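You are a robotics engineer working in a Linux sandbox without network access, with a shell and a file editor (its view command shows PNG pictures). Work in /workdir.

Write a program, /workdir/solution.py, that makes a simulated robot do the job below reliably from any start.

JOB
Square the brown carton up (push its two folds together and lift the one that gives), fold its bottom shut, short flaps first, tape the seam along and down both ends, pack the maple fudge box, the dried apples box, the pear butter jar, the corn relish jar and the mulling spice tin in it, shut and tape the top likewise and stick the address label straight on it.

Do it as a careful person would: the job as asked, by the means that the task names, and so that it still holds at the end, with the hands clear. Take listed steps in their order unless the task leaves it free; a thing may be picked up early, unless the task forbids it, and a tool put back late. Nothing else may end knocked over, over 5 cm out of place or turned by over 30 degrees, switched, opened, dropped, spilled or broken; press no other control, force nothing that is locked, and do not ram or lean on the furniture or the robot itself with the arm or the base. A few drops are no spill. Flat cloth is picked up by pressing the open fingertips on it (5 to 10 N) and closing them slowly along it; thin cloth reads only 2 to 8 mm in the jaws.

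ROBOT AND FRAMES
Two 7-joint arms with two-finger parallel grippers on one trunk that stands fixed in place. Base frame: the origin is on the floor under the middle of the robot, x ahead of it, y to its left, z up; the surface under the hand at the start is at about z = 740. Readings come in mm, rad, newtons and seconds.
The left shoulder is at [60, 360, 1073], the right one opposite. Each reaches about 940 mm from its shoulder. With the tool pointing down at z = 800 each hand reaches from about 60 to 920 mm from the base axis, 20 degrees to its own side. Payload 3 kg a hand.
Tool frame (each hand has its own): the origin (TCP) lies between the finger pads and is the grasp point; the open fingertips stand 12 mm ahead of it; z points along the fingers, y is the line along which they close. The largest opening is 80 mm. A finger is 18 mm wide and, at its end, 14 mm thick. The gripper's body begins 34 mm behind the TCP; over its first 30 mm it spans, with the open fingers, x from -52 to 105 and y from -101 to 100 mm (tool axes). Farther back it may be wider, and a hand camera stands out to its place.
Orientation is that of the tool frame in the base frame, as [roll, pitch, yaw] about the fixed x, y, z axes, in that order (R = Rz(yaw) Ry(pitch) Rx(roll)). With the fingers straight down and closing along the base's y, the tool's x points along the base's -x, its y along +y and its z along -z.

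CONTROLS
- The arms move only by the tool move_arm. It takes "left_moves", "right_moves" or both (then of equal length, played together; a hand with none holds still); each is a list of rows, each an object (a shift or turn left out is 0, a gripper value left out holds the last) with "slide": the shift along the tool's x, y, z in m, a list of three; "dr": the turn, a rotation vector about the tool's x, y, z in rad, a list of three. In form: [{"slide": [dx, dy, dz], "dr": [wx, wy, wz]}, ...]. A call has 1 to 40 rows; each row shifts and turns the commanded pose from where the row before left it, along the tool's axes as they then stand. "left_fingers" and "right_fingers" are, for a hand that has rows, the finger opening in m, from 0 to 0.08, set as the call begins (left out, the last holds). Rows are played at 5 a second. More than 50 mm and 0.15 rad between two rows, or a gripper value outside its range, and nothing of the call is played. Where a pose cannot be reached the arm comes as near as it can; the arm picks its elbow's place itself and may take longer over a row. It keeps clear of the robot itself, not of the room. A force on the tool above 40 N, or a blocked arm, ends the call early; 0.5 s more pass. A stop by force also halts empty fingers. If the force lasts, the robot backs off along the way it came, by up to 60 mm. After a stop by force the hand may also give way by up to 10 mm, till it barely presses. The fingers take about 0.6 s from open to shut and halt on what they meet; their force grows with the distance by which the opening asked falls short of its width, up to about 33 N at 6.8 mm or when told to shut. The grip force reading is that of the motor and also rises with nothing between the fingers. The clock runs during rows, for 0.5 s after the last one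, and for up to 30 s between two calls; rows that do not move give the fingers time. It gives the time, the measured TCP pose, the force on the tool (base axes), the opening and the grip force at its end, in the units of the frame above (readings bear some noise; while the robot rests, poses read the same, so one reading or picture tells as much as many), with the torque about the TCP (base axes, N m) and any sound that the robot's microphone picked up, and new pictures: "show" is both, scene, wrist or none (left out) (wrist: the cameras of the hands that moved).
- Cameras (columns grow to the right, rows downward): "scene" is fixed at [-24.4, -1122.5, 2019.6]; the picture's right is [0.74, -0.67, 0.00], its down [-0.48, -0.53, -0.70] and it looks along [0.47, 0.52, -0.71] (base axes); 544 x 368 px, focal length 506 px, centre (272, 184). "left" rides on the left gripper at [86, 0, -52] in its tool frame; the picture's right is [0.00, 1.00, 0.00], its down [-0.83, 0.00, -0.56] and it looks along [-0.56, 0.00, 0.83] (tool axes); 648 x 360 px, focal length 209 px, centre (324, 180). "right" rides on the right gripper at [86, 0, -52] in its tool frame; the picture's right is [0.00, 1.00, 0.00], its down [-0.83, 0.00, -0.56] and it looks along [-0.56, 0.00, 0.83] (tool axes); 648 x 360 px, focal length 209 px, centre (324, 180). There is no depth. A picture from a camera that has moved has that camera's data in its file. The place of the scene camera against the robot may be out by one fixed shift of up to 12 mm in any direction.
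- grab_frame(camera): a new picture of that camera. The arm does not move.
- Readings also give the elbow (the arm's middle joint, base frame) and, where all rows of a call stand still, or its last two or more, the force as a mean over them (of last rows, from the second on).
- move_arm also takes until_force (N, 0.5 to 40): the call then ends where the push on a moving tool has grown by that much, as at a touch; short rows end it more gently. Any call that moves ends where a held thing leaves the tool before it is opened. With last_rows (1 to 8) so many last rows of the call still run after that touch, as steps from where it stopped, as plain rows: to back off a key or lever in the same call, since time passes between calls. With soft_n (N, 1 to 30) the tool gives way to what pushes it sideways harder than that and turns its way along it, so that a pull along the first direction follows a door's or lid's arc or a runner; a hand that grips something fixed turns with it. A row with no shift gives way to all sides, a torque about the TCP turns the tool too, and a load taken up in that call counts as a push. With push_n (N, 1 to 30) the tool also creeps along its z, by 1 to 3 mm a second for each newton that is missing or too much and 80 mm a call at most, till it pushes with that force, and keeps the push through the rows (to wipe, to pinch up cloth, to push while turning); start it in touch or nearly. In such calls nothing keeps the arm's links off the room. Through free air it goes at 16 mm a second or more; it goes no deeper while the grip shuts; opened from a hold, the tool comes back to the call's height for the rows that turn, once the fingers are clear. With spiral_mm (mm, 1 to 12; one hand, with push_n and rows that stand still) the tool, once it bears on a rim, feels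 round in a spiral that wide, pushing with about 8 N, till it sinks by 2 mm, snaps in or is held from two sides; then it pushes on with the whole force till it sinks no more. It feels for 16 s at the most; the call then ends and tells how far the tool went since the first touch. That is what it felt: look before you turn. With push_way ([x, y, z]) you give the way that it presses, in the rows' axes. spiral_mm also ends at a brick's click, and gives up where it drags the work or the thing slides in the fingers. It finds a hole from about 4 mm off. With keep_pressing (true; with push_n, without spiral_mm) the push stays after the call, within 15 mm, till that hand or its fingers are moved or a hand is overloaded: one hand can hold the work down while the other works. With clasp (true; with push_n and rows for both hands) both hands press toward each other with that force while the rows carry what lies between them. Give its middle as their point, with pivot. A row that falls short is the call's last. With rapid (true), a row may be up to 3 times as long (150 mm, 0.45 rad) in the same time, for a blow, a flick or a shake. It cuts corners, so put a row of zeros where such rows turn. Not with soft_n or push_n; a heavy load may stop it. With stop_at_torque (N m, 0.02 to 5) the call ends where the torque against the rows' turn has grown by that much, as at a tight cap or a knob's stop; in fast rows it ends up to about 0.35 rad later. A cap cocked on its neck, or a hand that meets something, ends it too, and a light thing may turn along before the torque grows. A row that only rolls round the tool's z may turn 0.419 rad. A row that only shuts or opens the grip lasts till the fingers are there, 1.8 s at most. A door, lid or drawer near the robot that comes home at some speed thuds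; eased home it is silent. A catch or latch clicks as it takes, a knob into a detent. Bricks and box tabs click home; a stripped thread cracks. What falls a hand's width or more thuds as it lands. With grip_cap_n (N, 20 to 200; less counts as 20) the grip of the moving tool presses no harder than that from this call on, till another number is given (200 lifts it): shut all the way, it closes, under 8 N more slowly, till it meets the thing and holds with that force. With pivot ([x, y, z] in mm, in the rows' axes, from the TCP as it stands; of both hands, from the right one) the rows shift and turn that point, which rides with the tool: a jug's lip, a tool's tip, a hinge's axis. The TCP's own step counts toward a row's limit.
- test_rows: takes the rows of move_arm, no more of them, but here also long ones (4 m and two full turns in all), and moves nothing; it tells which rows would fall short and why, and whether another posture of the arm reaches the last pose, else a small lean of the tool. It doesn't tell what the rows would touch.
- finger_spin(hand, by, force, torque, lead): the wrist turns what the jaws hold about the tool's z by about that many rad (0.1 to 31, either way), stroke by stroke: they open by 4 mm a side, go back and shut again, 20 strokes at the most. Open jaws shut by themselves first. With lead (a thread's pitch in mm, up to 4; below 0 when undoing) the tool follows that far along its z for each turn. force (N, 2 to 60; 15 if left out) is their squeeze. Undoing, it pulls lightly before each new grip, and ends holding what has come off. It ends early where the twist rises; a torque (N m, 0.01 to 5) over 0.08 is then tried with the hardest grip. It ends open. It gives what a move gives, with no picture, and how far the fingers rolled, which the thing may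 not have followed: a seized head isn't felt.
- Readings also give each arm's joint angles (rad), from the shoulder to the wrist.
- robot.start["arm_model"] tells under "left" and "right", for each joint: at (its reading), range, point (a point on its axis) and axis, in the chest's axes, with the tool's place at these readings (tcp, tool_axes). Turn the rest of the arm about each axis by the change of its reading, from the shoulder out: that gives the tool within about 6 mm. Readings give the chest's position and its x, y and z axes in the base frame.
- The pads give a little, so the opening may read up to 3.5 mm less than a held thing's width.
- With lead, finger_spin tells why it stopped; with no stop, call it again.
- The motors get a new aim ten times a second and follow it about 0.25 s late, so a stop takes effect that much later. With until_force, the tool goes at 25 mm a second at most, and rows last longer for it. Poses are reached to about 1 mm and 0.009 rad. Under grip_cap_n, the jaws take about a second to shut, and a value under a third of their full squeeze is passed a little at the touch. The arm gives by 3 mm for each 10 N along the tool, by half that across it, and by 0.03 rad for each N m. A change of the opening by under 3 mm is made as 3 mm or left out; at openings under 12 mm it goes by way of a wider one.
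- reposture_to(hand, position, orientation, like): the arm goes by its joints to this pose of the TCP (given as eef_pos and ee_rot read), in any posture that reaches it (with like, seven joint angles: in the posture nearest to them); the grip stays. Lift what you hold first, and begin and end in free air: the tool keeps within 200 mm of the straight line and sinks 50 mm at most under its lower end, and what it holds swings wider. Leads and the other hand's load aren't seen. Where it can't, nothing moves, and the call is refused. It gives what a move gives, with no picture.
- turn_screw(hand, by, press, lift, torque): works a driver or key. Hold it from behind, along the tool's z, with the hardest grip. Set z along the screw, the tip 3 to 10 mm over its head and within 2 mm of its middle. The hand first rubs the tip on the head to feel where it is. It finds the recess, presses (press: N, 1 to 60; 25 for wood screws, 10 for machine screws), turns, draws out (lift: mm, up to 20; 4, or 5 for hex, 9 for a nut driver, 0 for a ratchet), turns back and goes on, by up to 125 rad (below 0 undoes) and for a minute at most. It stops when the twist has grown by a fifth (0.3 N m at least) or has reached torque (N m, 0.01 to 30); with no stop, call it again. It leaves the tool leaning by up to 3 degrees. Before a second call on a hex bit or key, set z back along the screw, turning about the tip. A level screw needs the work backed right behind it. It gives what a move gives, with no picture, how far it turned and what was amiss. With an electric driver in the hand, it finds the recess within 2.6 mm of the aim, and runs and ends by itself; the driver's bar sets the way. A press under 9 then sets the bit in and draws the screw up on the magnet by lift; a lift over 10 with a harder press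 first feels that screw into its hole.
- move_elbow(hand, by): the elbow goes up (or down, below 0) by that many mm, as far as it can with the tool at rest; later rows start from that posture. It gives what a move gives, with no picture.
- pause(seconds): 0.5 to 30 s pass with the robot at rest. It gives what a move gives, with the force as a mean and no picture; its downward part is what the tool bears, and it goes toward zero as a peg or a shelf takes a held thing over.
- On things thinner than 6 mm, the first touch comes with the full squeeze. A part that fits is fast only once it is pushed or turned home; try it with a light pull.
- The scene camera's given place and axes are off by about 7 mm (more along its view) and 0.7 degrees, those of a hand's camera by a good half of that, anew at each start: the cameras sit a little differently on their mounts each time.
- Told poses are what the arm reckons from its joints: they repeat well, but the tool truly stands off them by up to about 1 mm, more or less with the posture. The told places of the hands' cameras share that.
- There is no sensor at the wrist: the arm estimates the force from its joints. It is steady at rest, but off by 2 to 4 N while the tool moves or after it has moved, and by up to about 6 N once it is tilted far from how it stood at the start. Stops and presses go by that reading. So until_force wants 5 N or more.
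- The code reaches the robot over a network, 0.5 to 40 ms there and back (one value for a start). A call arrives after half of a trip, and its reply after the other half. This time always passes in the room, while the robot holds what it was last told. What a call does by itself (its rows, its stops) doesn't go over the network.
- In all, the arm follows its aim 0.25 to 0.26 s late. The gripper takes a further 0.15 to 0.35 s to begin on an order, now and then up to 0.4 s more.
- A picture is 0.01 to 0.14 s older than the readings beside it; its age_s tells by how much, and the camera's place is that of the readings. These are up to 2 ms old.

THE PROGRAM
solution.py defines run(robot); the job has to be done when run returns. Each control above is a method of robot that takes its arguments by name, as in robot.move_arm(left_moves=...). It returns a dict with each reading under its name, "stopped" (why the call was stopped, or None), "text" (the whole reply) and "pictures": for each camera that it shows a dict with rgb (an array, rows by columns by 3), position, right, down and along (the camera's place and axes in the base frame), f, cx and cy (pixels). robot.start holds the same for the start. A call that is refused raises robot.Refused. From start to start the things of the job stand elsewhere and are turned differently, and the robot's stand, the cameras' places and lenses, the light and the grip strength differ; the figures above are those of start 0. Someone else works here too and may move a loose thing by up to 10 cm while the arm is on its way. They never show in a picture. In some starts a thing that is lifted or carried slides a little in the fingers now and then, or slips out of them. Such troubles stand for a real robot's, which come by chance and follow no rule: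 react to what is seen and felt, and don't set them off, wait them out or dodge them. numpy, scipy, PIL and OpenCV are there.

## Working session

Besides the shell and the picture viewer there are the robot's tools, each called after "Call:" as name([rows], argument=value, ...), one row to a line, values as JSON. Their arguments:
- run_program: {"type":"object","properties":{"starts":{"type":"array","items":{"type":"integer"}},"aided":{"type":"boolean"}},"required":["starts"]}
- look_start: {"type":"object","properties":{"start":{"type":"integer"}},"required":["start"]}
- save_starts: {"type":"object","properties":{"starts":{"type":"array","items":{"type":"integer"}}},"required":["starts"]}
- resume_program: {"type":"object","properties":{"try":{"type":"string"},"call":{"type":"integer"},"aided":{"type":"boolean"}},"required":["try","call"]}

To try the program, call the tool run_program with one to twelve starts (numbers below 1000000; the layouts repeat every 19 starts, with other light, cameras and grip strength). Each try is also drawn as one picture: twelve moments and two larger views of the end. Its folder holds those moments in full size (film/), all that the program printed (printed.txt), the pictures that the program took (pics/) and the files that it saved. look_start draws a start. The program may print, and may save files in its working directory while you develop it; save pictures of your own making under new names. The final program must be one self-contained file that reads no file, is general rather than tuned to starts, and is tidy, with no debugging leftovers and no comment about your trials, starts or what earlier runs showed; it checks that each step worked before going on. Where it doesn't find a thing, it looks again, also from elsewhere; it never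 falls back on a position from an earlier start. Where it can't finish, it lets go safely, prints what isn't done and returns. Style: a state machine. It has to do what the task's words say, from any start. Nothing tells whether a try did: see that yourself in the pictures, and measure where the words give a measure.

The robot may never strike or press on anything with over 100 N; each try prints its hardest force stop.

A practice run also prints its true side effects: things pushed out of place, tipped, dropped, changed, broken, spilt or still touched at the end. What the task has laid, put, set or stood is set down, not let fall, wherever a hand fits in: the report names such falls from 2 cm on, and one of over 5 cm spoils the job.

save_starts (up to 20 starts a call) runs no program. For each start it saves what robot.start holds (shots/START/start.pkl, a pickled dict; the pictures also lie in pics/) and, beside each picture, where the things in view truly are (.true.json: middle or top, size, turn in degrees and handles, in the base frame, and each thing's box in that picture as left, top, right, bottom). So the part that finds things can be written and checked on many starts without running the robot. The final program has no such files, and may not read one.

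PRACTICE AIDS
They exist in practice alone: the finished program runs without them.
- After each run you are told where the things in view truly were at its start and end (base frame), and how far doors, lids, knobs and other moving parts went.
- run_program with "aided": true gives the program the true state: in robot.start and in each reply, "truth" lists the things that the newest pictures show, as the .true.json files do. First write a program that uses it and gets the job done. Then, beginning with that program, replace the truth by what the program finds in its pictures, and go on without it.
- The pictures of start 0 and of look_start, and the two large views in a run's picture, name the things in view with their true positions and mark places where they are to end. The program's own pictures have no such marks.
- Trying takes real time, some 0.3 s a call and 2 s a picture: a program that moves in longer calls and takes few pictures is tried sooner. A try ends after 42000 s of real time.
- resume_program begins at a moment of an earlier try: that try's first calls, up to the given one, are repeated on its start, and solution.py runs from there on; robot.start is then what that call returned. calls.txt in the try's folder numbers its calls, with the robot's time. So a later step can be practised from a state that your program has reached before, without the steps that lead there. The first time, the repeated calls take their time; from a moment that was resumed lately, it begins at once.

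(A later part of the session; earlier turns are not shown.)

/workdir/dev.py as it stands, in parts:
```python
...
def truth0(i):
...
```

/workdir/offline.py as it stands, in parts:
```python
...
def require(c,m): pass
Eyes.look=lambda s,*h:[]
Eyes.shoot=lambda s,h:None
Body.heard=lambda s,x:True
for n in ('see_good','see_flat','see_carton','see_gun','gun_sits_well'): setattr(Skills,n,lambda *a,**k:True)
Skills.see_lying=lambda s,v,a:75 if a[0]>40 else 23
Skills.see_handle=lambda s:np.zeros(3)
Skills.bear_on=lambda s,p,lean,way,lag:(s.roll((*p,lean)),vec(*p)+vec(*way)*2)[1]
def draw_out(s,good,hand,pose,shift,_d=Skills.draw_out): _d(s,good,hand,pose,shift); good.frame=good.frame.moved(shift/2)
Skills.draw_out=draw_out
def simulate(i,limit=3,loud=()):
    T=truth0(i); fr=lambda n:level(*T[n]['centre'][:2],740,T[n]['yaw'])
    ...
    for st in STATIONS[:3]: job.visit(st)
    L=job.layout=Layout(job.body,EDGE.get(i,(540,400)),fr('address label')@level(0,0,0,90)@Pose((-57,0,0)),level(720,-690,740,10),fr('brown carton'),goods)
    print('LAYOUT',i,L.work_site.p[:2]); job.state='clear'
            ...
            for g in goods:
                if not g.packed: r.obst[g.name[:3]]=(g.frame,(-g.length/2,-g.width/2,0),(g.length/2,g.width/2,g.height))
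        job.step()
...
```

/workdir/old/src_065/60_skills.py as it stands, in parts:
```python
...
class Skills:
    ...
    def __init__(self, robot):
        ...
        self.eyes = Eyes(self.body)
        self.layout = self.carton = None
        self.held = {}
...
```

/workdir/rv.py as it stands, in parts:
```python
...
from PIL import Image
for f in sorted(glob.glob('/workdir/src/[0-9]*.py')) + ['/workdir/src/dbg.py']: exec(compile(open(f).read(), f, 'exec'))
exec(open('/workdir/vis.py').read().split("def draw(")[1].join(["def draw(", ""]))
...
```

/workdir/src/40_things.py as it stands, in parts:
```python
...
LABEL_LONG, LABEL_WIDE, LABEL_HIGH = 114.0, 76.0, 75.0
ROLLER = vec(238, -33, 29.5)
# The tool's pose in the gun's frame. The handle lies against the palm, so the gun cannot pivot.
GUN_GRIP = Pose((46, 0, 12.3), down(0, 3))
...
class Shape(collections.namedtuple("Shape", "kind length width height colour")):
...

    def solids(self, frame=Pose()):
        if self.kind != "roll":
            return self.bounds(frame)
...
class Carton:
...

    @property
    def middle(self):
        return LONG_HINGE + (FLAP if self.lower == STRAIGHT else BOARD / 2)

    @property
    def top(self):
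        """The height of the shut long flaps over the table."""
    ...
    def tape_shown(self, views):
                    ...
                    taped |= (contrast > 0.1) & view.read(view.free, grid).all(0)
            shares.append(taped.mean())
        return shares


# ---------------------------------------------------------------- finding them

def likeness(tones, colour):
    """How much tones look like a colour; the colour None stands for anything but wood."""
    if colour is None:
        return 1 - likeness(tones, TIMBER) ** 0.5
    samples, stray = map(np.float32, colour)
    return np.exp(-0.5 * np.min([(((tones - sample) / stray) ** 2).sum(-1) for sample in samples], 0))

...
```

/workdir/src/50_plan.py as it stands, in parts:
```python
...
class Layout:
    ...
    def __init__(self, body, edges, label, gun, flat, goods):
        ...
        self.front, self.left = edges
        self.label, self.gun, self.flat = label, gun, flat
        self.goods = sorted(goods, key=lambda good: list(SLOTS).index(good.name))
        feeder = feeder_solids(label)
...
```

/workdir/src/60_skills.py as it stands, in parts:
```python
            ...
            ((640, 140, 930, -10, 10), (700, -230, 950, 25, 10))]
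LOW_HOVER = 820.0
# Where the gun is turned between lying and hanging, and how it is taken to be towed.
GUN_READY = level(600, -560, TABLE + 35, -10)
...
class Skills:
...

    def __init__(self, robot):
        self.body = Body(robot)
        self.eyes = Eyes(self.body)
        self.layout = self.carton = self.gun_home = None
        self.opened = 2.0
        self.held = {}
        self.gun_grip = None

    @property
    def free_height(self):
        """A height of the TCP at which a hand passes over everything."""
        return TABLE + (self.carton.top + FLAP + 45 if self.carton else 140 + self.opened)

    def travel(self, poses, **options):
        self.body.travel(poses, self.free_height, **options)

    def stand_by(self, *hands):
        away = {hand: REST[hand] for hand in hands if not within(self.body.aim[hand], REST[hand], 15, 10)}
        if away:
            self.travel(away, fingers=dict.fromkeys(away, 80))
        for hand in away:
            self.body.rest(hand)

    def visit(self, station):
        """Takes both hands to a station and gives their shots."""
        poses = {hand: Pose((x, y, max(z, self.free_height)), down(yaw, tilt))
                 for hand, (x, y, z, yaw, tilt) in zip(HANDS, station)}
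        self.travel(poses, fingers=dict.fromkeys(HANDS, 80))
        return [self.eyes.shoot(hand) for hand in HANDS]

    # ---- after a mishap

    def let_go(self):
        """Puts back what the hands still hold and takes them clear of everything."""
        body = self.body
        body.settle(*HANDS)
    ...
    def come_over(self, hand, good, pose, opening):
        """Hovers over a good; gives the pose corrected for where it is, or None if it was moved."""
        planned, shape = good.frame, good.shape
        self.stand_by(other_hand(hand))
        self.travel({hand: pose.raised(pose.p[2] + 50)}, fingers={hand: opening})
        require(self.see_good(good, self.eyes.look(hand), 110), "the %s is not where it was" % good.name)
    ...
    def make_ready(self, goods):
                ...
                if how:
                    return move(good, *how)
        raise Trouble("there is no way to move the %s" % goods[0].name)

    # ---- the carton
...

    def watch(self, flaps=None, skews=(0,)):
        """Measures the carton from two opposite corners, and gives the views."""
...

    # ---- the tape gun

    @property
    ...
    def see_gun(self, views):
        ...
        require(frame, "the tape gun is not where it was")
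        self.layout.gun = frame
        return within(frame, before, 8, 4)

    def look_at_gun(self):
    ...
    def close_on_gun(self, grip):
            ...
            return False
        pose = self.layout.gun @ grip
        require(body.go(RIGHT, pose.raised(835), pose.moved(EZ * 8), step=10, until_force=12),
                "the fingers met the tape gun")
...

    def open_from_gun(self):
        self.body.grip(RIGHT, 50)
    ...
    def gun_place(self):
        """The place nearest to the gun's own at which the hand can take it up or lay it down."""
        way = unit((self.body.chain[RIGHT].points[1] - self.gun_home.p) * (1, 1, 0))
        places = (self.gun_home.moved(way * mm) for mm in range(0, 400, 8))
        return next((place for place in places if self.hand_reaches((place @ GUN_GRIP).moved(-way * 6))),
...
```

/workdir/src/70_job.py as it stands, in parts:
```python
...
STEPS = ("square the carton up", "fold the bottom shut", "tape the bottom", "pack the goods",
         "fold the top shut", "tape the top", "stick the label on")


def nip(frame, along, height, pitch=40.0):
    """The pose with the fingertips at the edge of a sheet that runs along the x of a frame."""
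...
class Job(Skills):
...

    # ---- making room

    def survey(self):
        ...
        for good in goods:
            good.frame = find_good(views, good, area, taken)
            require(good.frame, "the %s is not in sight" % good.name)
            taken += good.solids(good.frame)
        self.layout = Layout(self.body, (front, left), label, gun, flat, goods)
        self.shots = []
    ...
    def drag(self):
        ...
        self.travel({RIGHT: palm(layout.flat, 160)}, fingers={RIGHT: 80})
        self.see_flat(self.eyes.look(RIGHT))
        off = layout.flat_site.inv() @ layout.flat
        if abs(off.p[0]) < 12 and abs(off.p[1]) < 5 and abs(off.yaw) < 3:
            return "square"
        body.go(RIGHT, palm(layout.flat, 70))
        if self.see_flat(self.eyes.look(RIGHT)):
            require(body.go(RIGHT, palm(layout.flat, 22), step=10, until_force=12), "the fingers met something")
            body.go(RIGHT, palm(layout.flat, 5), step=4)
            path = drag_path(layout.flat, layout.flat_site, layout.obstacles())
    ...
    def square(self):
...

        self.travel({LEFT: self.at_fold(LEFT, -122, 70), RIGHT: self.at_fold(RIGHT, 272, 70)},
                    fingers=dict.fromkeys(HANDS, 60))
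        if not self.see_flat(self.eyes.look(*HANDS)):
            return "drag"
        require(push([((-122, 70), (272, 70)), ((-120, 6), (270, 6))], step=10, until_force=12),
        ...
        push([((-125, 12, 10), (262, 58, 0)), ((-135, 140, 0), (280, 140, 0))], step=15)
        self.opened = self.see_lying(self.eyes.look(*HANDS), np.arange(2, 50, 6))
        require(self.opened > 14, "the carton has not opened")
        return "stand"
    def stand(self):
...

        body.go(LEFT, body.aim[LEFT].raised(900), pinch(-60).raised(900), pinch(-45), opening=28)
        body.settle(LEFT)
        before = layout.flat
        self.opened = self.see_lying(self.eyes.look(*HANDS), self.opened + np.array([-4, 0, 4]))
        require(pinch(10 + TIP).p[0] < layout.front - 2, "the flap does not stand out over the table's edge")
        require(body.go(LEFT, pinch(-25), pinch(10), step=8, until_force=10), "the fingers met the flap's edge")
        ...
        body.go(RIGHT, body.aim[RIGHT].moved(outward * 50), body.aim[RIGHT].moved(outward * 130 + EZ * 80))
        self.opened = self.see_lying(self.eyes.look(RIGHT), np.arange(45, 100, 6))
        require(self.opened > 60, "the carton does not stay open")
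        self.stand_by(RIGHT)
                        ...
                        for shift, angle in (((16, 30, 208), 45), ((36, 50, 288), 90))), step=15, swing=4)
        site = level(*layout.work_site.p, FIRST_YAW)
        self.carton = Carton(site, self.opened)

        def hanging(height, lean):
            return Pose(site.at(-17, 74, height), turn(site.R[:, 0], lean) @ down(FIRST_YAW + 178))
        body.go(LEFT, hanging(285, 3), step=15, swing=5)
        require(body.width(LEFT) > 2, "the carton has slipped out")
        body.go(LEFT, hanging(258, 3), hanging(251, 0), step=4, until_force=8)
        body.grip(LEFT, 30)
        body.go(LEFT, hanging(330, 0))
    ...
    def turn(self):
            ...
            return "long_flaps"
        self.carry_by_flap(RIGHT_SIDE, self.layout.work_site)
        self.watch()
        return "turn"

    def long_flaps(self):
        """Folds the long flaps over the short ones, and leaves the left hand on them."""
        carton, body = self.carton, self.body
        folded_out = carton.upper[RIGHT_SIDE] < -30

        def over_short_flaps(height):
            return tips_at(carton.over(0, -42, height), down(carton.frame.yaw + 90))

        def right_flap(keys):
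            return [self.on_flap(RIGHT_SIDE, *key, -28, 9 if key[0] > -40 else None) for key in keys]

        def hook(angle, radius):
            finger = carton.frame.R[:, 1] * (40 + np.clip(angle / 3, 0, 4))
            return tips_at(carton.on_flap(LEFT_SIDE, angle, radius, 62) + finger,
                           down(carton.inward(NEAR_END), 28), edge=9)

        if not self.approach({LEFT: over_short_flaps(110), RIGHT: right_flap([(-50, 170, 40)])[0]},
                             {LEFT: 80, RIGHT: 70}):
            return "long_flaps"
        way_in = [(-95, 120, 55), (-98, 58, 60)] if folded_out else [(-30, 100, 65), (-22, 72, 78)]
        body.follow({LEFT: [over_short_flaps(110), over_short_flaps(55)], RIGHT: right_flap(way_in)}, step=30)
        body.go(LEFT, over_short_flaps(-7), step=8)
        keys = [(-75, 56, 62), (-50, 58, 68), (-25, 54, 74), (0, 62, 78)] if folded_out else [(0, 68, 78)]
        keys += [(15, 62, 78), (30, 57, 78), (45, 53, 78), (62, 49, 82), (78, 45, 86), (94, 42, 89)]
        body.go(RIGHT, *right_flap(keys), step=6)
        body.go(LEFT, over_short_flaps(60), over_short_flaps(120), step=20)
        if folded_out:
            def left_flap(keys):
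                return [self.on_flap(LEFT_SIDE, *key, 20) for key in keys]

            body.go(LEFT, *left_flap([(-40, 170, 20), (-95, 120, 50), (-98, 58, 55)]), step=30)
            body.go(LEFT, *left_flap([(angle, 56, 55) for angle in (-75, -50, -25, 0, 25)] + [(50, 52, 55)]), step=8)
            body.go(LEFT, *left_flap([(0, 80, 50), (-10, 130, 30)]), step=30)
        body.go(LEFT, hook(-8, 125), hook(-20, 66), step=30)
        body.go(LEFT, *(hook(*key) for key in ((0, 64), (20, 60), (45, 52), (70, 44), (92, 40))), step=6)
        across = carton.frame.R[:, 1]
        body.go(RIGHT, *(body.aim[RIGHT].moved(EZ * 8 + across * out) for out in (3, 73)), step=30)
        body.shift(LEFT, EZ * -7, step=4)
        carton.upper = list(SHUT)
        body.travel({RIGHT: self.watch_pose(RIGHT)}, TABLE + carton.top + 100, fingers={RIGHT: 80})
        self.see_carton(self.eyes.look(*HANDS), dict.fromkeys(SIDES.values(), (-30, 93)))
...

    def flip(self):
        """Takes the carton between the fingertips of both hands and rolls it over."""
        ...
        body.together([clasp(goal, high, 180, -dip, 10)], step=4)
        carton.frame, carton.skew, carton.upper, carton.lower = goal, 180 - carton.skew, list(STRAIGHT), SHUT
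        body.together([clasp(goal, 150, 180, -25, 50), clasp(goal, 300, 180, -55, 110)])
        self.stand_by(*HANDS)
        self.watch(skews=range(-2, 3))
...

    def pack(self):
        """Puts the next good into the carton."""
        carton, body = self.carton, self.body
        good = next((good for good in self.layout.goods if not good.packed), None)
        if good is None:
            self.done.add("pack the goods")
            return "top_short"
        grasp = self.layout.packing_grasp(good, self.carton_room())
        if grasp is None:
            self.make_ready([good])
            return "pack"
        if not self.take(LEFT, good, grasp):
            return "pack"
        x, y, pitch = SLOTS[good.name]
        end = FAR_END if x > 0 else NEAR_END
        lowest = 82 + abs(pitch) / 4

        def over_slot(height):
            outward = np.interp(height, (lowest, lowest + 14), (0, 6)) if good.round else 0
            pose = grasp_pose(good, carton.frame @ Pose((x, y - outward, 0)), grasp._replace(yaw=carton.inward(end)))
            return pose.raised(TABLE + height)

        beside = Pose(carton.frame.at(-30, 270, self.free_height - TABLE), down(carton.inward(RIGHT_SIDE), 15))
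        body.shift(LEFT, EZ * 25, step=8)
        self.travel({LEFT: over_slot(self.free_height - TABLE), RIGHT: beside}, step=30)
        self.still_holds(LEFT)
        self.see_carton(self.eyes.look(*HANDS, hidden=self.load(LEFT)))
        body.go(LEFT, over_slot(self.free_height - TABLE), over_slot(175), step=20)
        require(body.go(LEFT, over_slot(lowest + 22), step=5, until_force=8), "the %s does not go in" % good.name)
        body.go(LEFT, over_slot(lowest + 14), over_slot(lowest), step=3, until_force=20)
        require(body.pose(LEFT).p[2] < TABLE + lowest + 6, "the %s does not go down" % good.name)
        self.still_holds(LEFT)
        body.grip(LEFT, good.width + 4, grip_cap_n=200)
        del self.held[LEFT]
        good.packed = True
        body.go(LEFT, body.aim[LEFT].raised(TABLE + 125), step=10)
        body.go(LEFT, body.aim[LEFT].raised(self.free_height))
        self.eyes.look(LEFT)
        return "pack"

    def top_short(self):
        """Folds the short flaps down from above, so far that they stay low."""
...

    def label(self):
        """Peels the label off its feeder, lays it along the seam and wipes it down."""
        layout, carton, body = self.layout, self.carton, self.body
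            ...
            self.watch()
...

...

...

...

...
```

```bash
cd /workdir && python3 - <<'E'
s=open('src/50_plan.py').read()
s=s.replace("        self.label, self.gun, self.flat = label, gun, flat\n","        self.label, self.flat = label, flat\n        self.gun = self.gun_home = gun\n")
open('src/50_plan.py','w').write(s)
s=open('src/60_skills.py').read()
s=s.replace("self.layout = self.carton = self.gun_home = None","self.layout = self.carton = None")
s=s.replace("        self.gun_grip = None\n\n    @property\n    def free","        self.gun_grip, self.gun_stowed = None, True\n\n    @property\n    def free")
s=s.replace('''        self.layout.gun = frame
        return within(frame, before, 8, 4)
''','''        self.layout.gun, stayed = frame, within(frame, before, 8, 4)
        if self.gun_stowed and not stayed:
            self.layout.gun_home = frame
        return stayed
''')
s=s.replace("        pose = self.layout.gun @ grip\n        require(body.go","        pose, self.gun_stowed = self.layout.gun @ grip, False\n        require(body.go")
s=s.replace("self.gun_home.p","self.layout.gun_home.p").replace("self.gun_home.moved","self.layout.gun_home.moved")
open('src/60_skills.py','w').write(s)

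s=open('src/70_job.py').read()
def between(a,b,new):
    global s
    i=s.index(a); j=s.index(b,i)
    s=s[:i]+new+s[j:]
between('    def __init__(self, robot):','    # ---- making room','''    def __init__(self, robot):
        super().__init__(robot)
        self.state = self.resume = "survey"
        self.troubles = collections.Counter()
        self.visits = collections.Counter()
        self.done = set()
        self.shots, self.tools = [], []

    def step(self):
        """Runs one state. After a mishap the job goes on at the state that resume names."""
        state = self.state
        self.visits[state] += 1
        if state != "recover":
            self.resume = state
        try:
            require(self.visits[state] <= 30, "the step does not come to an end")
            self.state = getattr(self, state)()
        except (Trouble, self.body.robot.Refused) as trouble:
            print("%s: %s" % (state.replace("_", " "), trouble))
            self.troubles[state] += 1
            self.state = "recover" if self.troubles[state] <= PATIENCE else "give_up"

    def recover(self):
        """Gets the hands free and looks where everything is now, from other places if it has to."""
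        self.let_go()
        if self.layout:
            self.look_round([STATIONS[(k - self.troubles["recover"]) % len(STATIONS)] for k in range(3)])
        return self.resume

    def give_up(self):
        with contextlib.suppress(Trouble, self.body.robot.Refused):
            self.let_go()
        print("Not done: " + "; ".join(step for step in STEPS if step not in self.done))

''')
s=s.replace('''         "fold the top shut", "tape the top", "stick the label on")
''','''         "fold the top shut", "tape the top", "stick the label on")
PATIENCE = 5
LABEL_Y = -28.0
''')
s=s.replace('''            good.frame = find_good(views, good, area, taken)
            require(good.frame, "the %s is not in sight" % good.name)
            taken += good.solids(good.frame)
''','''            _, good.frame = find_good(views, good.shape, area, taken)
            require(good.frame, "the %s is not in sight" % good.name)
            taken += good.solids()
''')
s=s.replace('''        self.see_flat(self.eyes.look(RIGHT))
        off =''','''        self.see_lying(self.eyes.look(RIGHT), [self.opened], 110)
        off =''')
s=s.replace('''            return "square"
        body.go(RIGHT, palm(layout.flat, 70))
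        if self.see_flat(self.eyes.look(RIGHT)):
''','''            return "square" if self.opened < 14 else "stand"
        body.go(RIGHT, palm(layout.flat, 70 + self.opened))
        if self.see_lying(self.eyes.look(RIGHT), [self.opened], 110):
''')
s=s.replace('''            require(body.go(RIGHT, palm(layout.flat, 22), step=10, until_force=12), "the fingers met something")
''','''            require(body.go(RIGHT, palm(layout.flat, 22), step=10, until_force=20), "the fingers met something")
''')
s=s.replace('''        self.travel({LEFT: self.at_fold(LEFT, -122, 70), RIGHT: self.at_fold(RIGHT, 272, 70)},
                    fingers=dict.fromkeys(HANDS, 60))
        if not self.see_flat(self.eyes.look(*HANDS)):
''','''        self.resume = "clear"
        self.travel({LEFT: self.at_fold(LEFT, -122, 70), RIGHT: self.at_fold(RIGHT, 272, 70)},
                    fingers=dict.fromkeys(HANDS, 60))
        if not self.see_lying(self.eyes.look(*HANDS), [self.opened], 110):
''')
s=s.replace('''        self.opened = self.see_lying(self.eyes.look(*HANDS), np.arange(2, 50, 6))
''','''        self.see_lying(self.eyes.look(*HANDS), np.arange(2, 50, 6))
''')
s=s.replace('''        body.go(LEFT, body.aim[LEFT].raised(900), pinch(-60).raised(900), pinch(-45), opening=28)
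        body.settle(LEFT)
        before = layout.flat
        self.opened = self.see_lying(self.eyes.look(*HANDS), self.opened + np.array([-4, 0, 4]))
''','''        self.resume = "clear"
        self.travel({LEFT: self.at_fold(LEFT, -135, 160), RIGHT: self.at_fold(RIGHT, 280, 140)})
        body.go(LEFT, pinch(-60).raised(900), pinch(-45), opening=28)
        body.settle(LEFT)
        self.see_lying(self.eyes.look(*HANDS), self.opened + np.array([-4, 0, 4]))
''')
s=s.replace('''        self.opened = self.see_lying(self.eyes.look(RIGHT), np.arange(45, 100, 6))
''','''        self.see_lying(self.eyes.look(RIGHT), np.arange(45, 100, 6))
''')
s=s.replace('''        site = level(*layout.work_site.p, FIRST_YAW)
        self.carton = Carton(site, self.opened)

        def hanging''','''        site = level(*layout.work_site.p, FIRST_YAW)

        def hanging''')
s=s.replace('''        require(body.width(LEFT) > 2, "the carton has slipped out")
''','''        require(body.width(LEFT) > 2, "the carton has slipped out")
        self.carton, self.resume = Carton(site, self.opened), "bottom_short"
''')
s=s.replace('''        self.carry_by_flap(RIGHT_SIDE, self.layout.work_site)
        self.watch()
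''','''        self.carry_by_flap(RIGHT_SIDE, self.layout.work_site)
''')
between('    def long_flaps(self):','    def flip(self):','''    def long_flaps(self):
        """Folds the long flaps over the short ones, and leaves the left hand on them."""
        carton, body = self.carton, self.body

        def over_short_flaps(height):
            return self.on_top(LEFT_SIDE, 0, -42, height)

        def right_flap(keys):
            return [self.on_flap(RIGHT_SIDE, *key, -28, 9 if key[0] > -40 else None) for key in keys]

        def left_flap(keys):
            return [self.on_flap(LEFT_SIDE, *key, 20) for key in keys]

        def hook(angle, radius):
            finger = carton.frame.R[:, 1] * (40 + np.clip(angle / 3, 0, 4))
            return tips_at(carton.on_flap(LEFT_SIDE, angle, radius, 62) + finger,
                           down(carton.inward(NEAR_END), 28), edge=9)

        if not self.approach({LEFT: over_short_flaps(110), RIGHT: right_flap([(-50, 170, 40)])[0]},
                             {LEFT: 80, RIGHT: 70}):
            return "long_flaps"
        if carton.upper[RIGHT_SIDE] < -15:
            keys = [(-95, 120, 55), (-98, 58, 60), (-75, 56, 62), (-50, 58, 68), (-25, 54, 74), (0, 62, 78)]
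        else:
            keys = [(-30, 100, 65), (-22, 72, 78), (0, 68, 78)]
        keys += [(15, 62, 78), (30, 57, 78), (45, 53, 78), (62, 49, 82), (78, 45, 86), (94, 42, 89)]
        body.go(RIGHT, *right_flap(keys[:2]), step=30)
        if carton.upper[LEFT_SIDE] < 20:
            body.go(LEFT, over_short_flaps(110), over_short_flaps(55), step=30)
            body.go(LEFT, over_short_flaps(-7), step=8)
        body.go(RIGHT, *right_flap(keys[2:]), step=6)
        body.go(LEFT, over_short_flaps(120), step=20)
        if carton.upper[LEFT_SIDE] < -15:
            body.go(LEFT, *left_flap([(-40, 170, 20), (-95, 120, 50), (-98, 58, 55)]), step=30)
            body.go(LEFT, *left_flap([(angle, 56, 55) for angle in (-75, -50, -25, 0, 25)] + [(50, 52, 55)]), step=8)
            body.go(LEFT, *left_flap([(0, 80, 50), (-10, 130, 30)]), step=30)
        body.go(LEFT, hook(-8, 125), hook(-20, 66), step=30)
        body.go(LEFT, *(hook(*key) for key in ((0, 64), (20, 60), (45, 52), (70, 44), (92, 40))), step=6)
        across = carton.frame.R[:, 1]
        body.go(RIGHT, *(body.aim[RIGHT].moved(EZ * 8 + across * out) for out in (3, 73)), step=30)
        body.shift(LEFT, EZ * -7, step=4)
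        carton.upper = list(SHUT)
        if not within(carton.frame, self.layout.work_site, 25, 8):
            body.shift(RIGHT, across * 100)
            self.draw_along(LEFT, self.layout.work_site)
        body.travel({RIGHT: self.watch_pose(RIGHT)}, TABLE + carton.top + 100, fingers={RIGHT: 80})
        self.see_carton(self.eyes.look(*HANDS), dict.fromkeys(SIDES.values(), (-30, 93)))
        require(min(carton.upper) > 78, "a long flap is not down")
        carton.upper = list(SHUT)
        self.done.add("fold the %s shut" % carton.upper_end)
        return "fetch_gun"

    # ---- taping

    def fetch_gun(self):
        """Lifts the tape gun, after towing it nearer if it lies out of reach."""
        self.resume = "long_flaps"
        self.stand_by(RIGHT)
        self.look_at_gun()
        if not self.hand_reaches(self.layout.gun @ GUN_GRIP):
            self.tow_gun(self.gun_place())
        elif self.lift_gun():
            return "tape"
        return "fetch_gun"

    def tape(self):
        """Runs the tape up the far end, along the seam and down the near end, and cuts it."""
        carton, body = self.carton, self.body
        seam, across, _ = carton.frame.R.T
        self.resume = "long_flaps"
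        body.go(RIGHT, GUN_READY @ self.gun_grip, step=15, swing=4)
        self.swing_gun(self.roller_pose(-150, -48, -22).moved(across * 130))
        self.roll((-140, -52, -22), step=20)
        body.settle(RIGHT)

        far, _ = self.bear_on((-124, -52), -22, (1, 0), WALL_LAG)
        for height in range(2, 46, 4):
            self.roll((far, height, -22))
            if self.roller_lag()[0] < 0.4 * WALL_LAG:
                break
        self.roll((far + 4, height + 6, -18), (far + 10, height + 6, -10))
        _, high = self.bear_on((far + 10, height), -10, (0, -1), TOP_LAG)
        slid = high + TOP_LAG - ROLLER_RADIUS
        self.gun_grip = self.gun_grip.moved(-EX * slid)
        far, high = far - WALL_LAG + 0.37 * slid, high - slid
        self.roll((far + 115, high, -10), step=5)

        body.shift(LEFT, EZ * 35 + seam * 20, step=8)
        body.settle(LEFT)
        body.shift(LEFT, seam * 20 - across * 140, opening=20)
        body.go(LEFT, *(self.on_top(LEFT_SIDE, 30, *key, 55) for key in ((-110, 40), (-62, 12))), step=30)
        body.go(LEFT, self.on_top(LEFT_SIDE, 30, -62, -7, 55), step=4)

        near = far + 2 * (HALF_LONG + BOARD + ROLLER_RADIUS)
        for back, lean in ((80, 0), (55, 8), (35, 14), (18, 20)):
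            self.roll((near - back, high, lean))
            high += 0.6 * (-self.roller_lag()[1] - TOP_LAG)
        self.roll((near - 6, high, 30), (near + 4, 2, 40), (near + 6, -8, 50), (near + 4, -12, 55))
        near, _ = self.bear_on((near - 2, -12), 55, (-1, 0), 0.7 * WALL_LAG)
        self.roll((near, -56, 55))
        for lean in (44, 39, 35, 31, 27):
            self.roll((near + (44 - lean) * 0.3, -56, lean), swing=2)
            if body.heard("snap"):
                return "stow_gun"
        raise Trouble("the tape has not been cut")

    def stow_gun(self):
        """Brings the tape gun back to its place."""
        layout = self.layout
        if self.gun_grip:
            self.return_gun()
        self.look_at_gun()
        if within(layout.gun, layout.gun_home, 20, 6):
            self.gun_stowed = True
            return "check_tape"
        if within(layout.gun, layout.gun_home, 150, 40) or not self.hand_reaches(layout.gun @ GUN_GRIP):
            self.tow_gun(layout.gun_home)
        else:
            self.lift_gun()
        return "stow_gun"

    def check_tape(self):
        """Takes the hand off the flaps, and looks whether the tape holds them and reaches down both ends."""
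        carton = self.carton
        self.body.go(LEFT, self.body.aim[LEFT].ahead(-30), step=8)
        self.stand_by(*HANDS)
        views = self.watch(dict.fromkeys(SIDES.values(), (0, 93)))
        self.resume = "long_flaps"
        require(min(carton.upper[side] for side in SIDES.values()) > 78, "the tape does not hold the flaps")
        carton.upper = list(SHUT)
        require(min(carton.tape_shown(views)) > 0.65, "a stretch of tape is missing")
        self.done.add("tape the " + carton.upper_end)
        return "label" if carton.lower == SHUT else "flip"

    # ---- packing

''')
s=s.replace("LABEL_Y = -28.0\n","LABEL_Y = -28.0\n# How far the gun's roller lags behind its aim when it presses firmly.\nWALL_LAG, TOP_LAG = 9.0, 3.3\n")
s=s.replace('''        carton.frame, carton.skew, carton.upper, carton.lower = goal, 180 - carton.skew, list(STRAIGHT), SHUT
''','''        carton.frame, carton.skew, carton.upper, carton.lower = goal, 180 - carton.skew, list(STRAIGHT), SHUT
        self.resume = "fold_out"
''')
between('    def pack(self):','    def top_short(self):','''    def pack(self):
        """Puts the next good into the carton."""
        carton, body = self.carton, self.body
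        good = next((good for good in self.layout.goods if not good.packed), None)
        if good is None:
            self.done.add("pack the goods")
            return "top_short"
        if not within(carton.frame, self.layout.work_site, 25, 8):
            self.carry_by_flap(FAR_END, self.layout.work_site)
            return "pack"
        grasp = self.layout.packing_grasp(good, self.carton_room())
        if grasp is None:
            self.make_ready([good])
            return "pack"
        self.body.go(RIGHT, self.body.aim[RIGHT])
        if not self.take(LEFT, good, grasp):
            return "pack"
        x, y, pitch = SLOTS[good.name]
        facing = FAR_END if x > 0 else NEAR_END
        lowest = 82 + abs(pitch) / 4
        entry = carton.on_flap(LEFT_SIDE, carton.upper[LEFT_SIDE], FLAP)[2] - TABLE + 12 + good.shape.height

        def carried(x, y, height):
            pose = grasp_pose(good, carton.frame @ Pose((x, y, 0)), grasp._replace(yaw=carton.inward(facing)))
            return pose.raised(TABLE + height)

        def over_slot(height):
            outward = np.interp(height, (lowest, lowest + 14), (0, 6)) if y < 0 else 0
            return carried(x, y - outward, height)

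        from_x, from_y, _ = carton.frame.inv() @ good.frame.p
        body.shift(LEFT, EZ * 25, step=8)
        body.travel({LEFT: carried((from_x + x) / 2 if from_y < -150 else from_x, min(from_y, -150), entry)},
                    TABLE + entry, step=30)
        beside = Pose(carton.frame.at(-30, 270, self.free_height - TABLE), down(carton.inward(RIGHT_SIDE), 15))
        body.together([{LEFT: pose, RIGHT: beside} for pose in (carried(x, -135, entry), over_slot(entry))], step=30)
        require(self.see_carton(self.eyes.look(*HANDS, hidden=self.load(LEFT))), "the carton has been moved")
        body.go(LEFT, over_slot(entry), step=20)
        body.settle(LEFT)
        require(body.go(LEFT, over_slot(lowest + 26), step=5, until_force=8), "the %s does not go in" % good.name)
        body.go(LEFT, over_slot(lowest + 14), over_slot(lowest), step=3, until_force=15)
        self.release(LEFT, 4)
        good.packed = True
        body.go(LEFT, body.aim[LEFT].raised(TABLE + 125), step=10)
        body.go(LEFT, body.aim[LEFT].raised(self.free_height))
        return "pack"

''')
s=s.replace("        self.body.go(RIGHT, self.body.aim[RIGHT])\n","")
between('    def label(self):','    def finish(self):','''    def label(self):
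        """Peels the label off its feeder and lays it on the carton, along the seam."""
        layout, carton, body = self.layout, self.carton, self.body
        lane = [part for key in ((-8, LABEL_HIGH + 18), (11, LABEL_HIGH))
                for part in hand_solids(20, nip(layout.label, *key))]
        if clearance(lane, self.carton_room()) < 10:
            return "shift_carton"
        self.travel({LEFT: nip(layout.label, -50, LABEL_HIGH + 90, 45), RIGHT: self.beside()},
                    fingers={LEFT: 80, RIGHT: 80})
        if not self.see_label(self.eyes.look(*HANDS)):
            return "label"
        sheet = layout.label.moved(EZ * LABEL_HIGH)
        body.go(LEFT, nip(sheet, -20, 45), step=20, opening=20)
        body.go(LEFT, nip(sheet, -8, 18), nip(sheet, 11, 0), step=5)
        body.grip(LEFT, 0)
        peeled = [nip(sheet, 23 + run - (11 + run) / 2, (11 + run) * 0.866) for run in (30, 60, 95)]
        body.go(LEFT, *peeled, nip(sheet, 40, 130), step=4)
        self.see_carton(self.eyes.look(RIGHT))
        place = carton.frame @ level(LABEL_LONG / 2, LABEL_Y, carton.top, 180)
        body.go(LEFT, nip(sheet, 40, 160), nip(place, 42, 120), step=20, swing=4)
        body.settle(LEFT)
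        body.go(LEFT, *(nip(place, *key) for key in ((42, 70), (38, 60), (28, 45), (20, 28), (15, 18))), step=4)
        body.grip(LEFT, 8)
        self.resume = "wipe"
        body.go(LEFT, nip(place, -10, 20), step=4)
        body.go(LEFT, nip(place, -40, 60), step=8)
        body.go(LEFT, self.on_top(NEAR_END, 70, LABEL_Y, 70, 30))
        return "wipe"

    def shift_carton(self):
        """Draws the shut carton out of the way of the hand that takes the label."""
        carton, body, layout = self.carton, self.body, self.layout
        lane = hand_solids(20, nip(layout.label, -8, LABEL_HIGH + 18))
        sites = [level(layout.front + 110, y, TABLE, 180) for y in range(-100, -400, -15)]
        self.stand_by(LEFT)
        if self.approach({RIGHT: self.on_top(NEAR_END, 0, 0, 70)}, {RIGHT: 80}):
            body.go(RIGHT, self.on_top(NEAR_END, 0, 0, 8), step=20)
            body.go(RIGHT, self.on_top(NEAR_END, 0, 0, -6), step=4)
            self.draw_along(RIGHT, max(sites, key=lambda site: clearance(lane, carton.solids(site), 35.0)))
            body.shift(RIGHT, EZ * 65, step=15)
            self.watch()
        return "label"

    def wipe(self):
        """Holds the carton, presses the label down from its middle to both ends, and checks how it lies."""
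        carton, body = self.carton, self.body

        def finger(x, height):
            return self.on_top(NEAR_END, x, LABEL_Y, height, 30)

        def holding(height):
            return self.on_top(RIGHT_SIDE, 0, 66, height, 65)

        body.travel({LEFT: finger(0, 30), RIGHT: holding(15)}, TABLE + carton.top + 80, fingers={LEFT: 0, RIGHT: 60})
        body.go(RIGHT, holding(-6), step=4)
        for opening in (0, 26, 48):
            body.grip(LEFT, opening)
            for end in (-1, 1):
                body.go(LEFT, finger(0, 8), finger(0, -3), finger(end * 60, -3), step=5)
                body.go(LEFT, finger(end * 60, 14), finger(0, 14), step=20)
        body.together([{LEFT: finger(0, 80), RIGHT: holding(60)}], step=15)
        sheet = carton.find_label(self.watch())
        self.resume = "label"
        require(sheet, "the label is not on the carton")
        if abs(sheet.yaw) > 5:
            print("The label is %.0f degrees askew." % abs(sheet.yaw))
        self.done.add("stick the label on")
        return "finish"

''')
s=s.replace('''        beside = Pose(carton.frame.at(-30, 270, self.free_height - TABLE), down(carton.inward(RIGHT_SIDE), 15))
        body.together([{LEFT: pose, RIGHT: beside} for pose in (carried(x, -135, entry), over_slot(entry))], step=30)
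''','''        body.go(LEFT, carried(x, -135, entry), over_slot(entry), step=30)
''')
s=s.replace('''        if not self.take(LEFT, good, grasp):
            return "pack"
        x, y, pitch''','''        self.travel({RIGHT: self.beside()}, fingers={RIGHT: 80})
        if not self.take(LEFT, good, grasp):
            return "pack"
        x, y, pitch''')
open('src/70_job.py','w').write(s)

s=open('src/60_skills.py').read()
s=s.replace('''        planned, shape = good.frame, good.shape
        self.stand_by(other_hand(hand))
''','''        planned, shape = good.frame, good.shape
''')
s=s.replace('''                if how:
                    return move(good, *how)
''','''                if how:
                    self.stand_by(other_hand(how[0]))
                    return move(good, *how)
''')
s=s.replace('''    def watch(self, flaps''','''    def beside(self):
        """A pose from which the right hand looks at the carton and leaves the room over it free."""
        carton = self.carton
        return Pose(carton.frame.at(-30, 270, self.free_height - TABLE), down(carton.inward(RIGHT_SIDE), 15))

    def watch(self, flaps''')
s=s.replace('''    def open_from_gun(self):''','''    def lift_gun(self):
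        """Tells whether the right hand has lifted the gun."""
        if not self.close_on_gun(GUN_GRIP):
            return False
        self.gun_grip = GUN_GRIP
        self.body.shift(RIGHT, EZ * 22, step=5)
        return True

    def open_from_gun(self):''')
s=s.replace('''    # ---- the tape gun
''','''    def see_label(self, views):
        """Finds the label on its feeder; tells whether it has stayed where it was."""
        before = self.layout.label
        frame = find_label(views, self.layout.around(before @ Pose(EX * LABEL_LONG / 2), 110))
        require(frame, "the label is not on its feeder")
        self.layout.label = frame
        return within(frame, before, 8, 4)

    # ---- the tape gun
''')
s=s.replace("LOW_HOVER = 820.0\n","")
open('src/60_skills.py','w').write(s)

s=open('src/40_things.py').read()
s=s.replace("ROLLER = vec(238, -33, 29.5)\n","ROLLER, ROLLER_RADIUS = vec(238, -33, 29.5), 10.0\n")
s=s.replace('''    def solids(self, frame=Pose()):
        return carton_solids(''','''    @property
    def upper_end(self):
        return "top" if self.lower == SHUT else "bottom"

    def solids(self, frame=Pose()):
        return carton_solids(''')
s=s.replace('''            shares.append(taped.mean())
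        return shares
''','''            shares.append(taped.mean())
        return shares

    def find_label(self, views):
        """The frame under the middle of a label on the top, in the carton's own, or None."""
        half = vec(LABEL_LONG, LABEL_WIDE, 0) / 2
        sheet = [block(EZ * (self.top - 0.3) - half, EZ * self.top + half)]
        x, y, _ = self.frame.p
        _, frame = find_shape(views, sheet, sheet, WHITE, (x - 70, x + 70, y - 70, y + 70),
                              self.frame.yaw + np.arange(-30, 31, 3.0))
        return frame and self.frame.inv() @ frame
''')
open('src/40_things.py','w').write(s)

s=open('src/dbg.py').read()
s=s.replace('for _n in ("see_flat", "see_lying"): spy_on(_n, lambda s, *a: "%s %.1f true %s %s" % (s.layout.flat.p[:2], s.layout.flat.yaw,','for _n in ("see_lying",): spy_on(_n, lambda s, *a: "%s %.1f op%d true %s %s" % (s.layout.flat.p[:2], s.layout.flat.yaw, s.opened,')
s=s.replace('"%s %s true %s" % (g.name[:5], g.frame.p[:2],','"%s %s %s true %s" % (g.name[:5], g.shape[:4] if g.fallen else "", g.frame.p[:2],')
i=s.index("_handle = Skills.see_handle"); j=s.index("def run(robot):")
s=s[:i]+'''spy_on("see_label", lambda s, *a: "%s %.1f true %s" % (s.layout.label.p[:2], s.layout.label.yaw, off("address label", s.layout.label)))
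def tell_on(cls, name, tell):
    inner = getattr(cls, name)
    def outer(s, *a, **k):
        r = inner(s, *a, **k); log(" >", name, tell(s, r, *a)); return r
    setattr(cls, name, outer)
tell_on(Carton, "tape_shown", lambda s, r, *a: np.array(r) * 100)
tell_on(Carton, "find_label", lambda s, r, *a: r and "%s %.1f true %s" % (r.p, r.yaw, off("address label", s.frame)))
tell_on(Skills, "roll", lambda s, r, *a: "%s lag %s" % (np.array(a[-1]), s.roller_lag()))
'''+s[j:]
open('src/dbg.py','w').write(s)

s=open('offline.py').read()
s=s.replace("Eyes.look=lambda s,*h:[]","Eyes.look=lambda s,*h,**k:[]")
s=s.replace("('see_good','see_flat','see_carton','see_gun','gun_sits_well')","('see_good','see_label','see_carton','see_gun','holds')")
s=s.replace("Skills.see_lying=lambda s,v,a:75 if a[0]>40 else 23","Skills.see_lying=lambda s,v,a,r=0:(setattr(s,'opened',75 if a[0]>40 else 23 if len(a)>1 else a[0]),True)[1]")
s=s.replace("Skills.see_handle=lambda s:np.zeros(3)","Skills.roller_lag=lambda s:vec(0,-3.3)\nCarton.tape_shown=lambda s,v:[1]\nCarton.find_label=lambda s,v:Pose()")
s=s.replace("lambda s,p,lean,way,lag:(s.roll((*p,lean)),vec(*p)+vec(*way)*2)[1]","lambda s,p,lean,way,lag:(lambda q:(s.roll((*q,lean)),q)[1])(vec(-109.5,p[1]) if way[0]>0 else vec(112,p[1]) if way[0]<0 else vec(p[0],6.7))")
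s=s.replace("level(720,-690,740,10)","GUN or level(*T['red tape gun']['handles'][0][:2],740,T['red tape gun']['yaw'])").replace("def simulate(i,limit=3,loud=()):","def simulate(i,limit=3,loud=(),GUN=None):")
s=s.replace("(-g.length/2,-g.width/2,0),(g.length/2,g.width/2,g.height)","(-g.shape.length/2,-g.shape.width/2,0),(g.shape.length/2,g.shape.width/2,g.shape.height)")
s=s.replace("        job.step()","""        r.obst['card']=(Pose((950,-320,740),turn(EY,20)),(0,-220,0),(10,220,300))
        r.held={}
        if job.state in('tape','stow_gun') and job.gun_grip:
            r.held[RIGHT]=job.gun_grip.inv()@np.vstack([p.wire for p in gun_solids()[1:3]])
            c=job.carton; r.obst['carton']=(c.frame,(-108,-78,0),(108,78,c.top))
        job.step()""")
open('offline.py','w').write(s)
E
python3 - <<'E'
exec(open('/workdir/offline.py').read())
print({i:(truth0(i).get('red tape gun') or {}).get('handles') for i in range(19)})
simulate(4,limit=6,GUN=level(770,-740,740,0))
E
```

```text
{0: None, 1: None, 2: None, 3: None, 4: None, 5: None, 6: None, 7: None, 8: None, 9: None, 10: None, 11: None, 12: None, 13: None, 14: None, 15: None, 16: None, 17: None, 18: None}
LAYOUT 4 [636. -70.]
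clear: the mulling spice tin is not in the jawsTraceback (most recent call last):
  File "<stdin>", line 3, in <module>
  File "<string>", line 47, in simulate
  File "/workdir/src/70_job.py", line 49, in step
    self.state = getattr(self, state)()
                 ~~~~~~~~~~~~~~~~~~~~^^
  File "/workdir/src/70_job.py", line 59, in recover
    self.look_round([STATIONS[(k - self.troubles["recover"]) % len(STATIONS)] for k in range(3)])
    ~~~~~~~~~~~~~~~^^^^^^^^^^^^^^^^^^^^^^^^^^^^^^^^^^^^^^^^^^^^^^^^^^^^^^^^^^^^^^^^^^^^^^^^^^^^^^
  File "/workdir/src/60_skills.py", line 97, in look_round
    views = [self.eyes.develop(shot) for station in stations for shot in self.visit(station)]
             ~~~~~~~~~~~~~~~~~^^^^^^
  File "/workdir/src/45_body.py", line 153, in develop
    hand, picture, robot_parts = shot
    ^^^^^^^^^^^^^^^^^^^^^^^^^^
TypeError: cannot unpack non-iterable NoneType object
```

```bash
cd /workdir && python3 - <<'E'
s=open('offline.py').read()
s=s.replace("GUN or level(*T['red tape gun']['handles'][0][:2],740,T['red tape gun']['yaw'])","GUN or level(*[(720,-690,740,10),(770,-740,740,0),(660,-620,740,25)][i%3])")
s=s.replace("def simulate(","_grip=Body.grip\nBody.grip=lambda s,h,o,**k:_grip(s,h,47 if k.get('grip_cap_n')==20 else o,**k)\ndef simulate(")
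open('offline.py','w').write(s)
E
python3 - <<'E'
exec(open('/workdir/offline.py').read())
simulate(4,limit=6)
E
```

```text
LAYOUT 4 [636. -70.]
  144 stow_gun R[6 41 -39 93 33 47 -19] UNREACH R5..R5/13 
   t 837 calls 360
```

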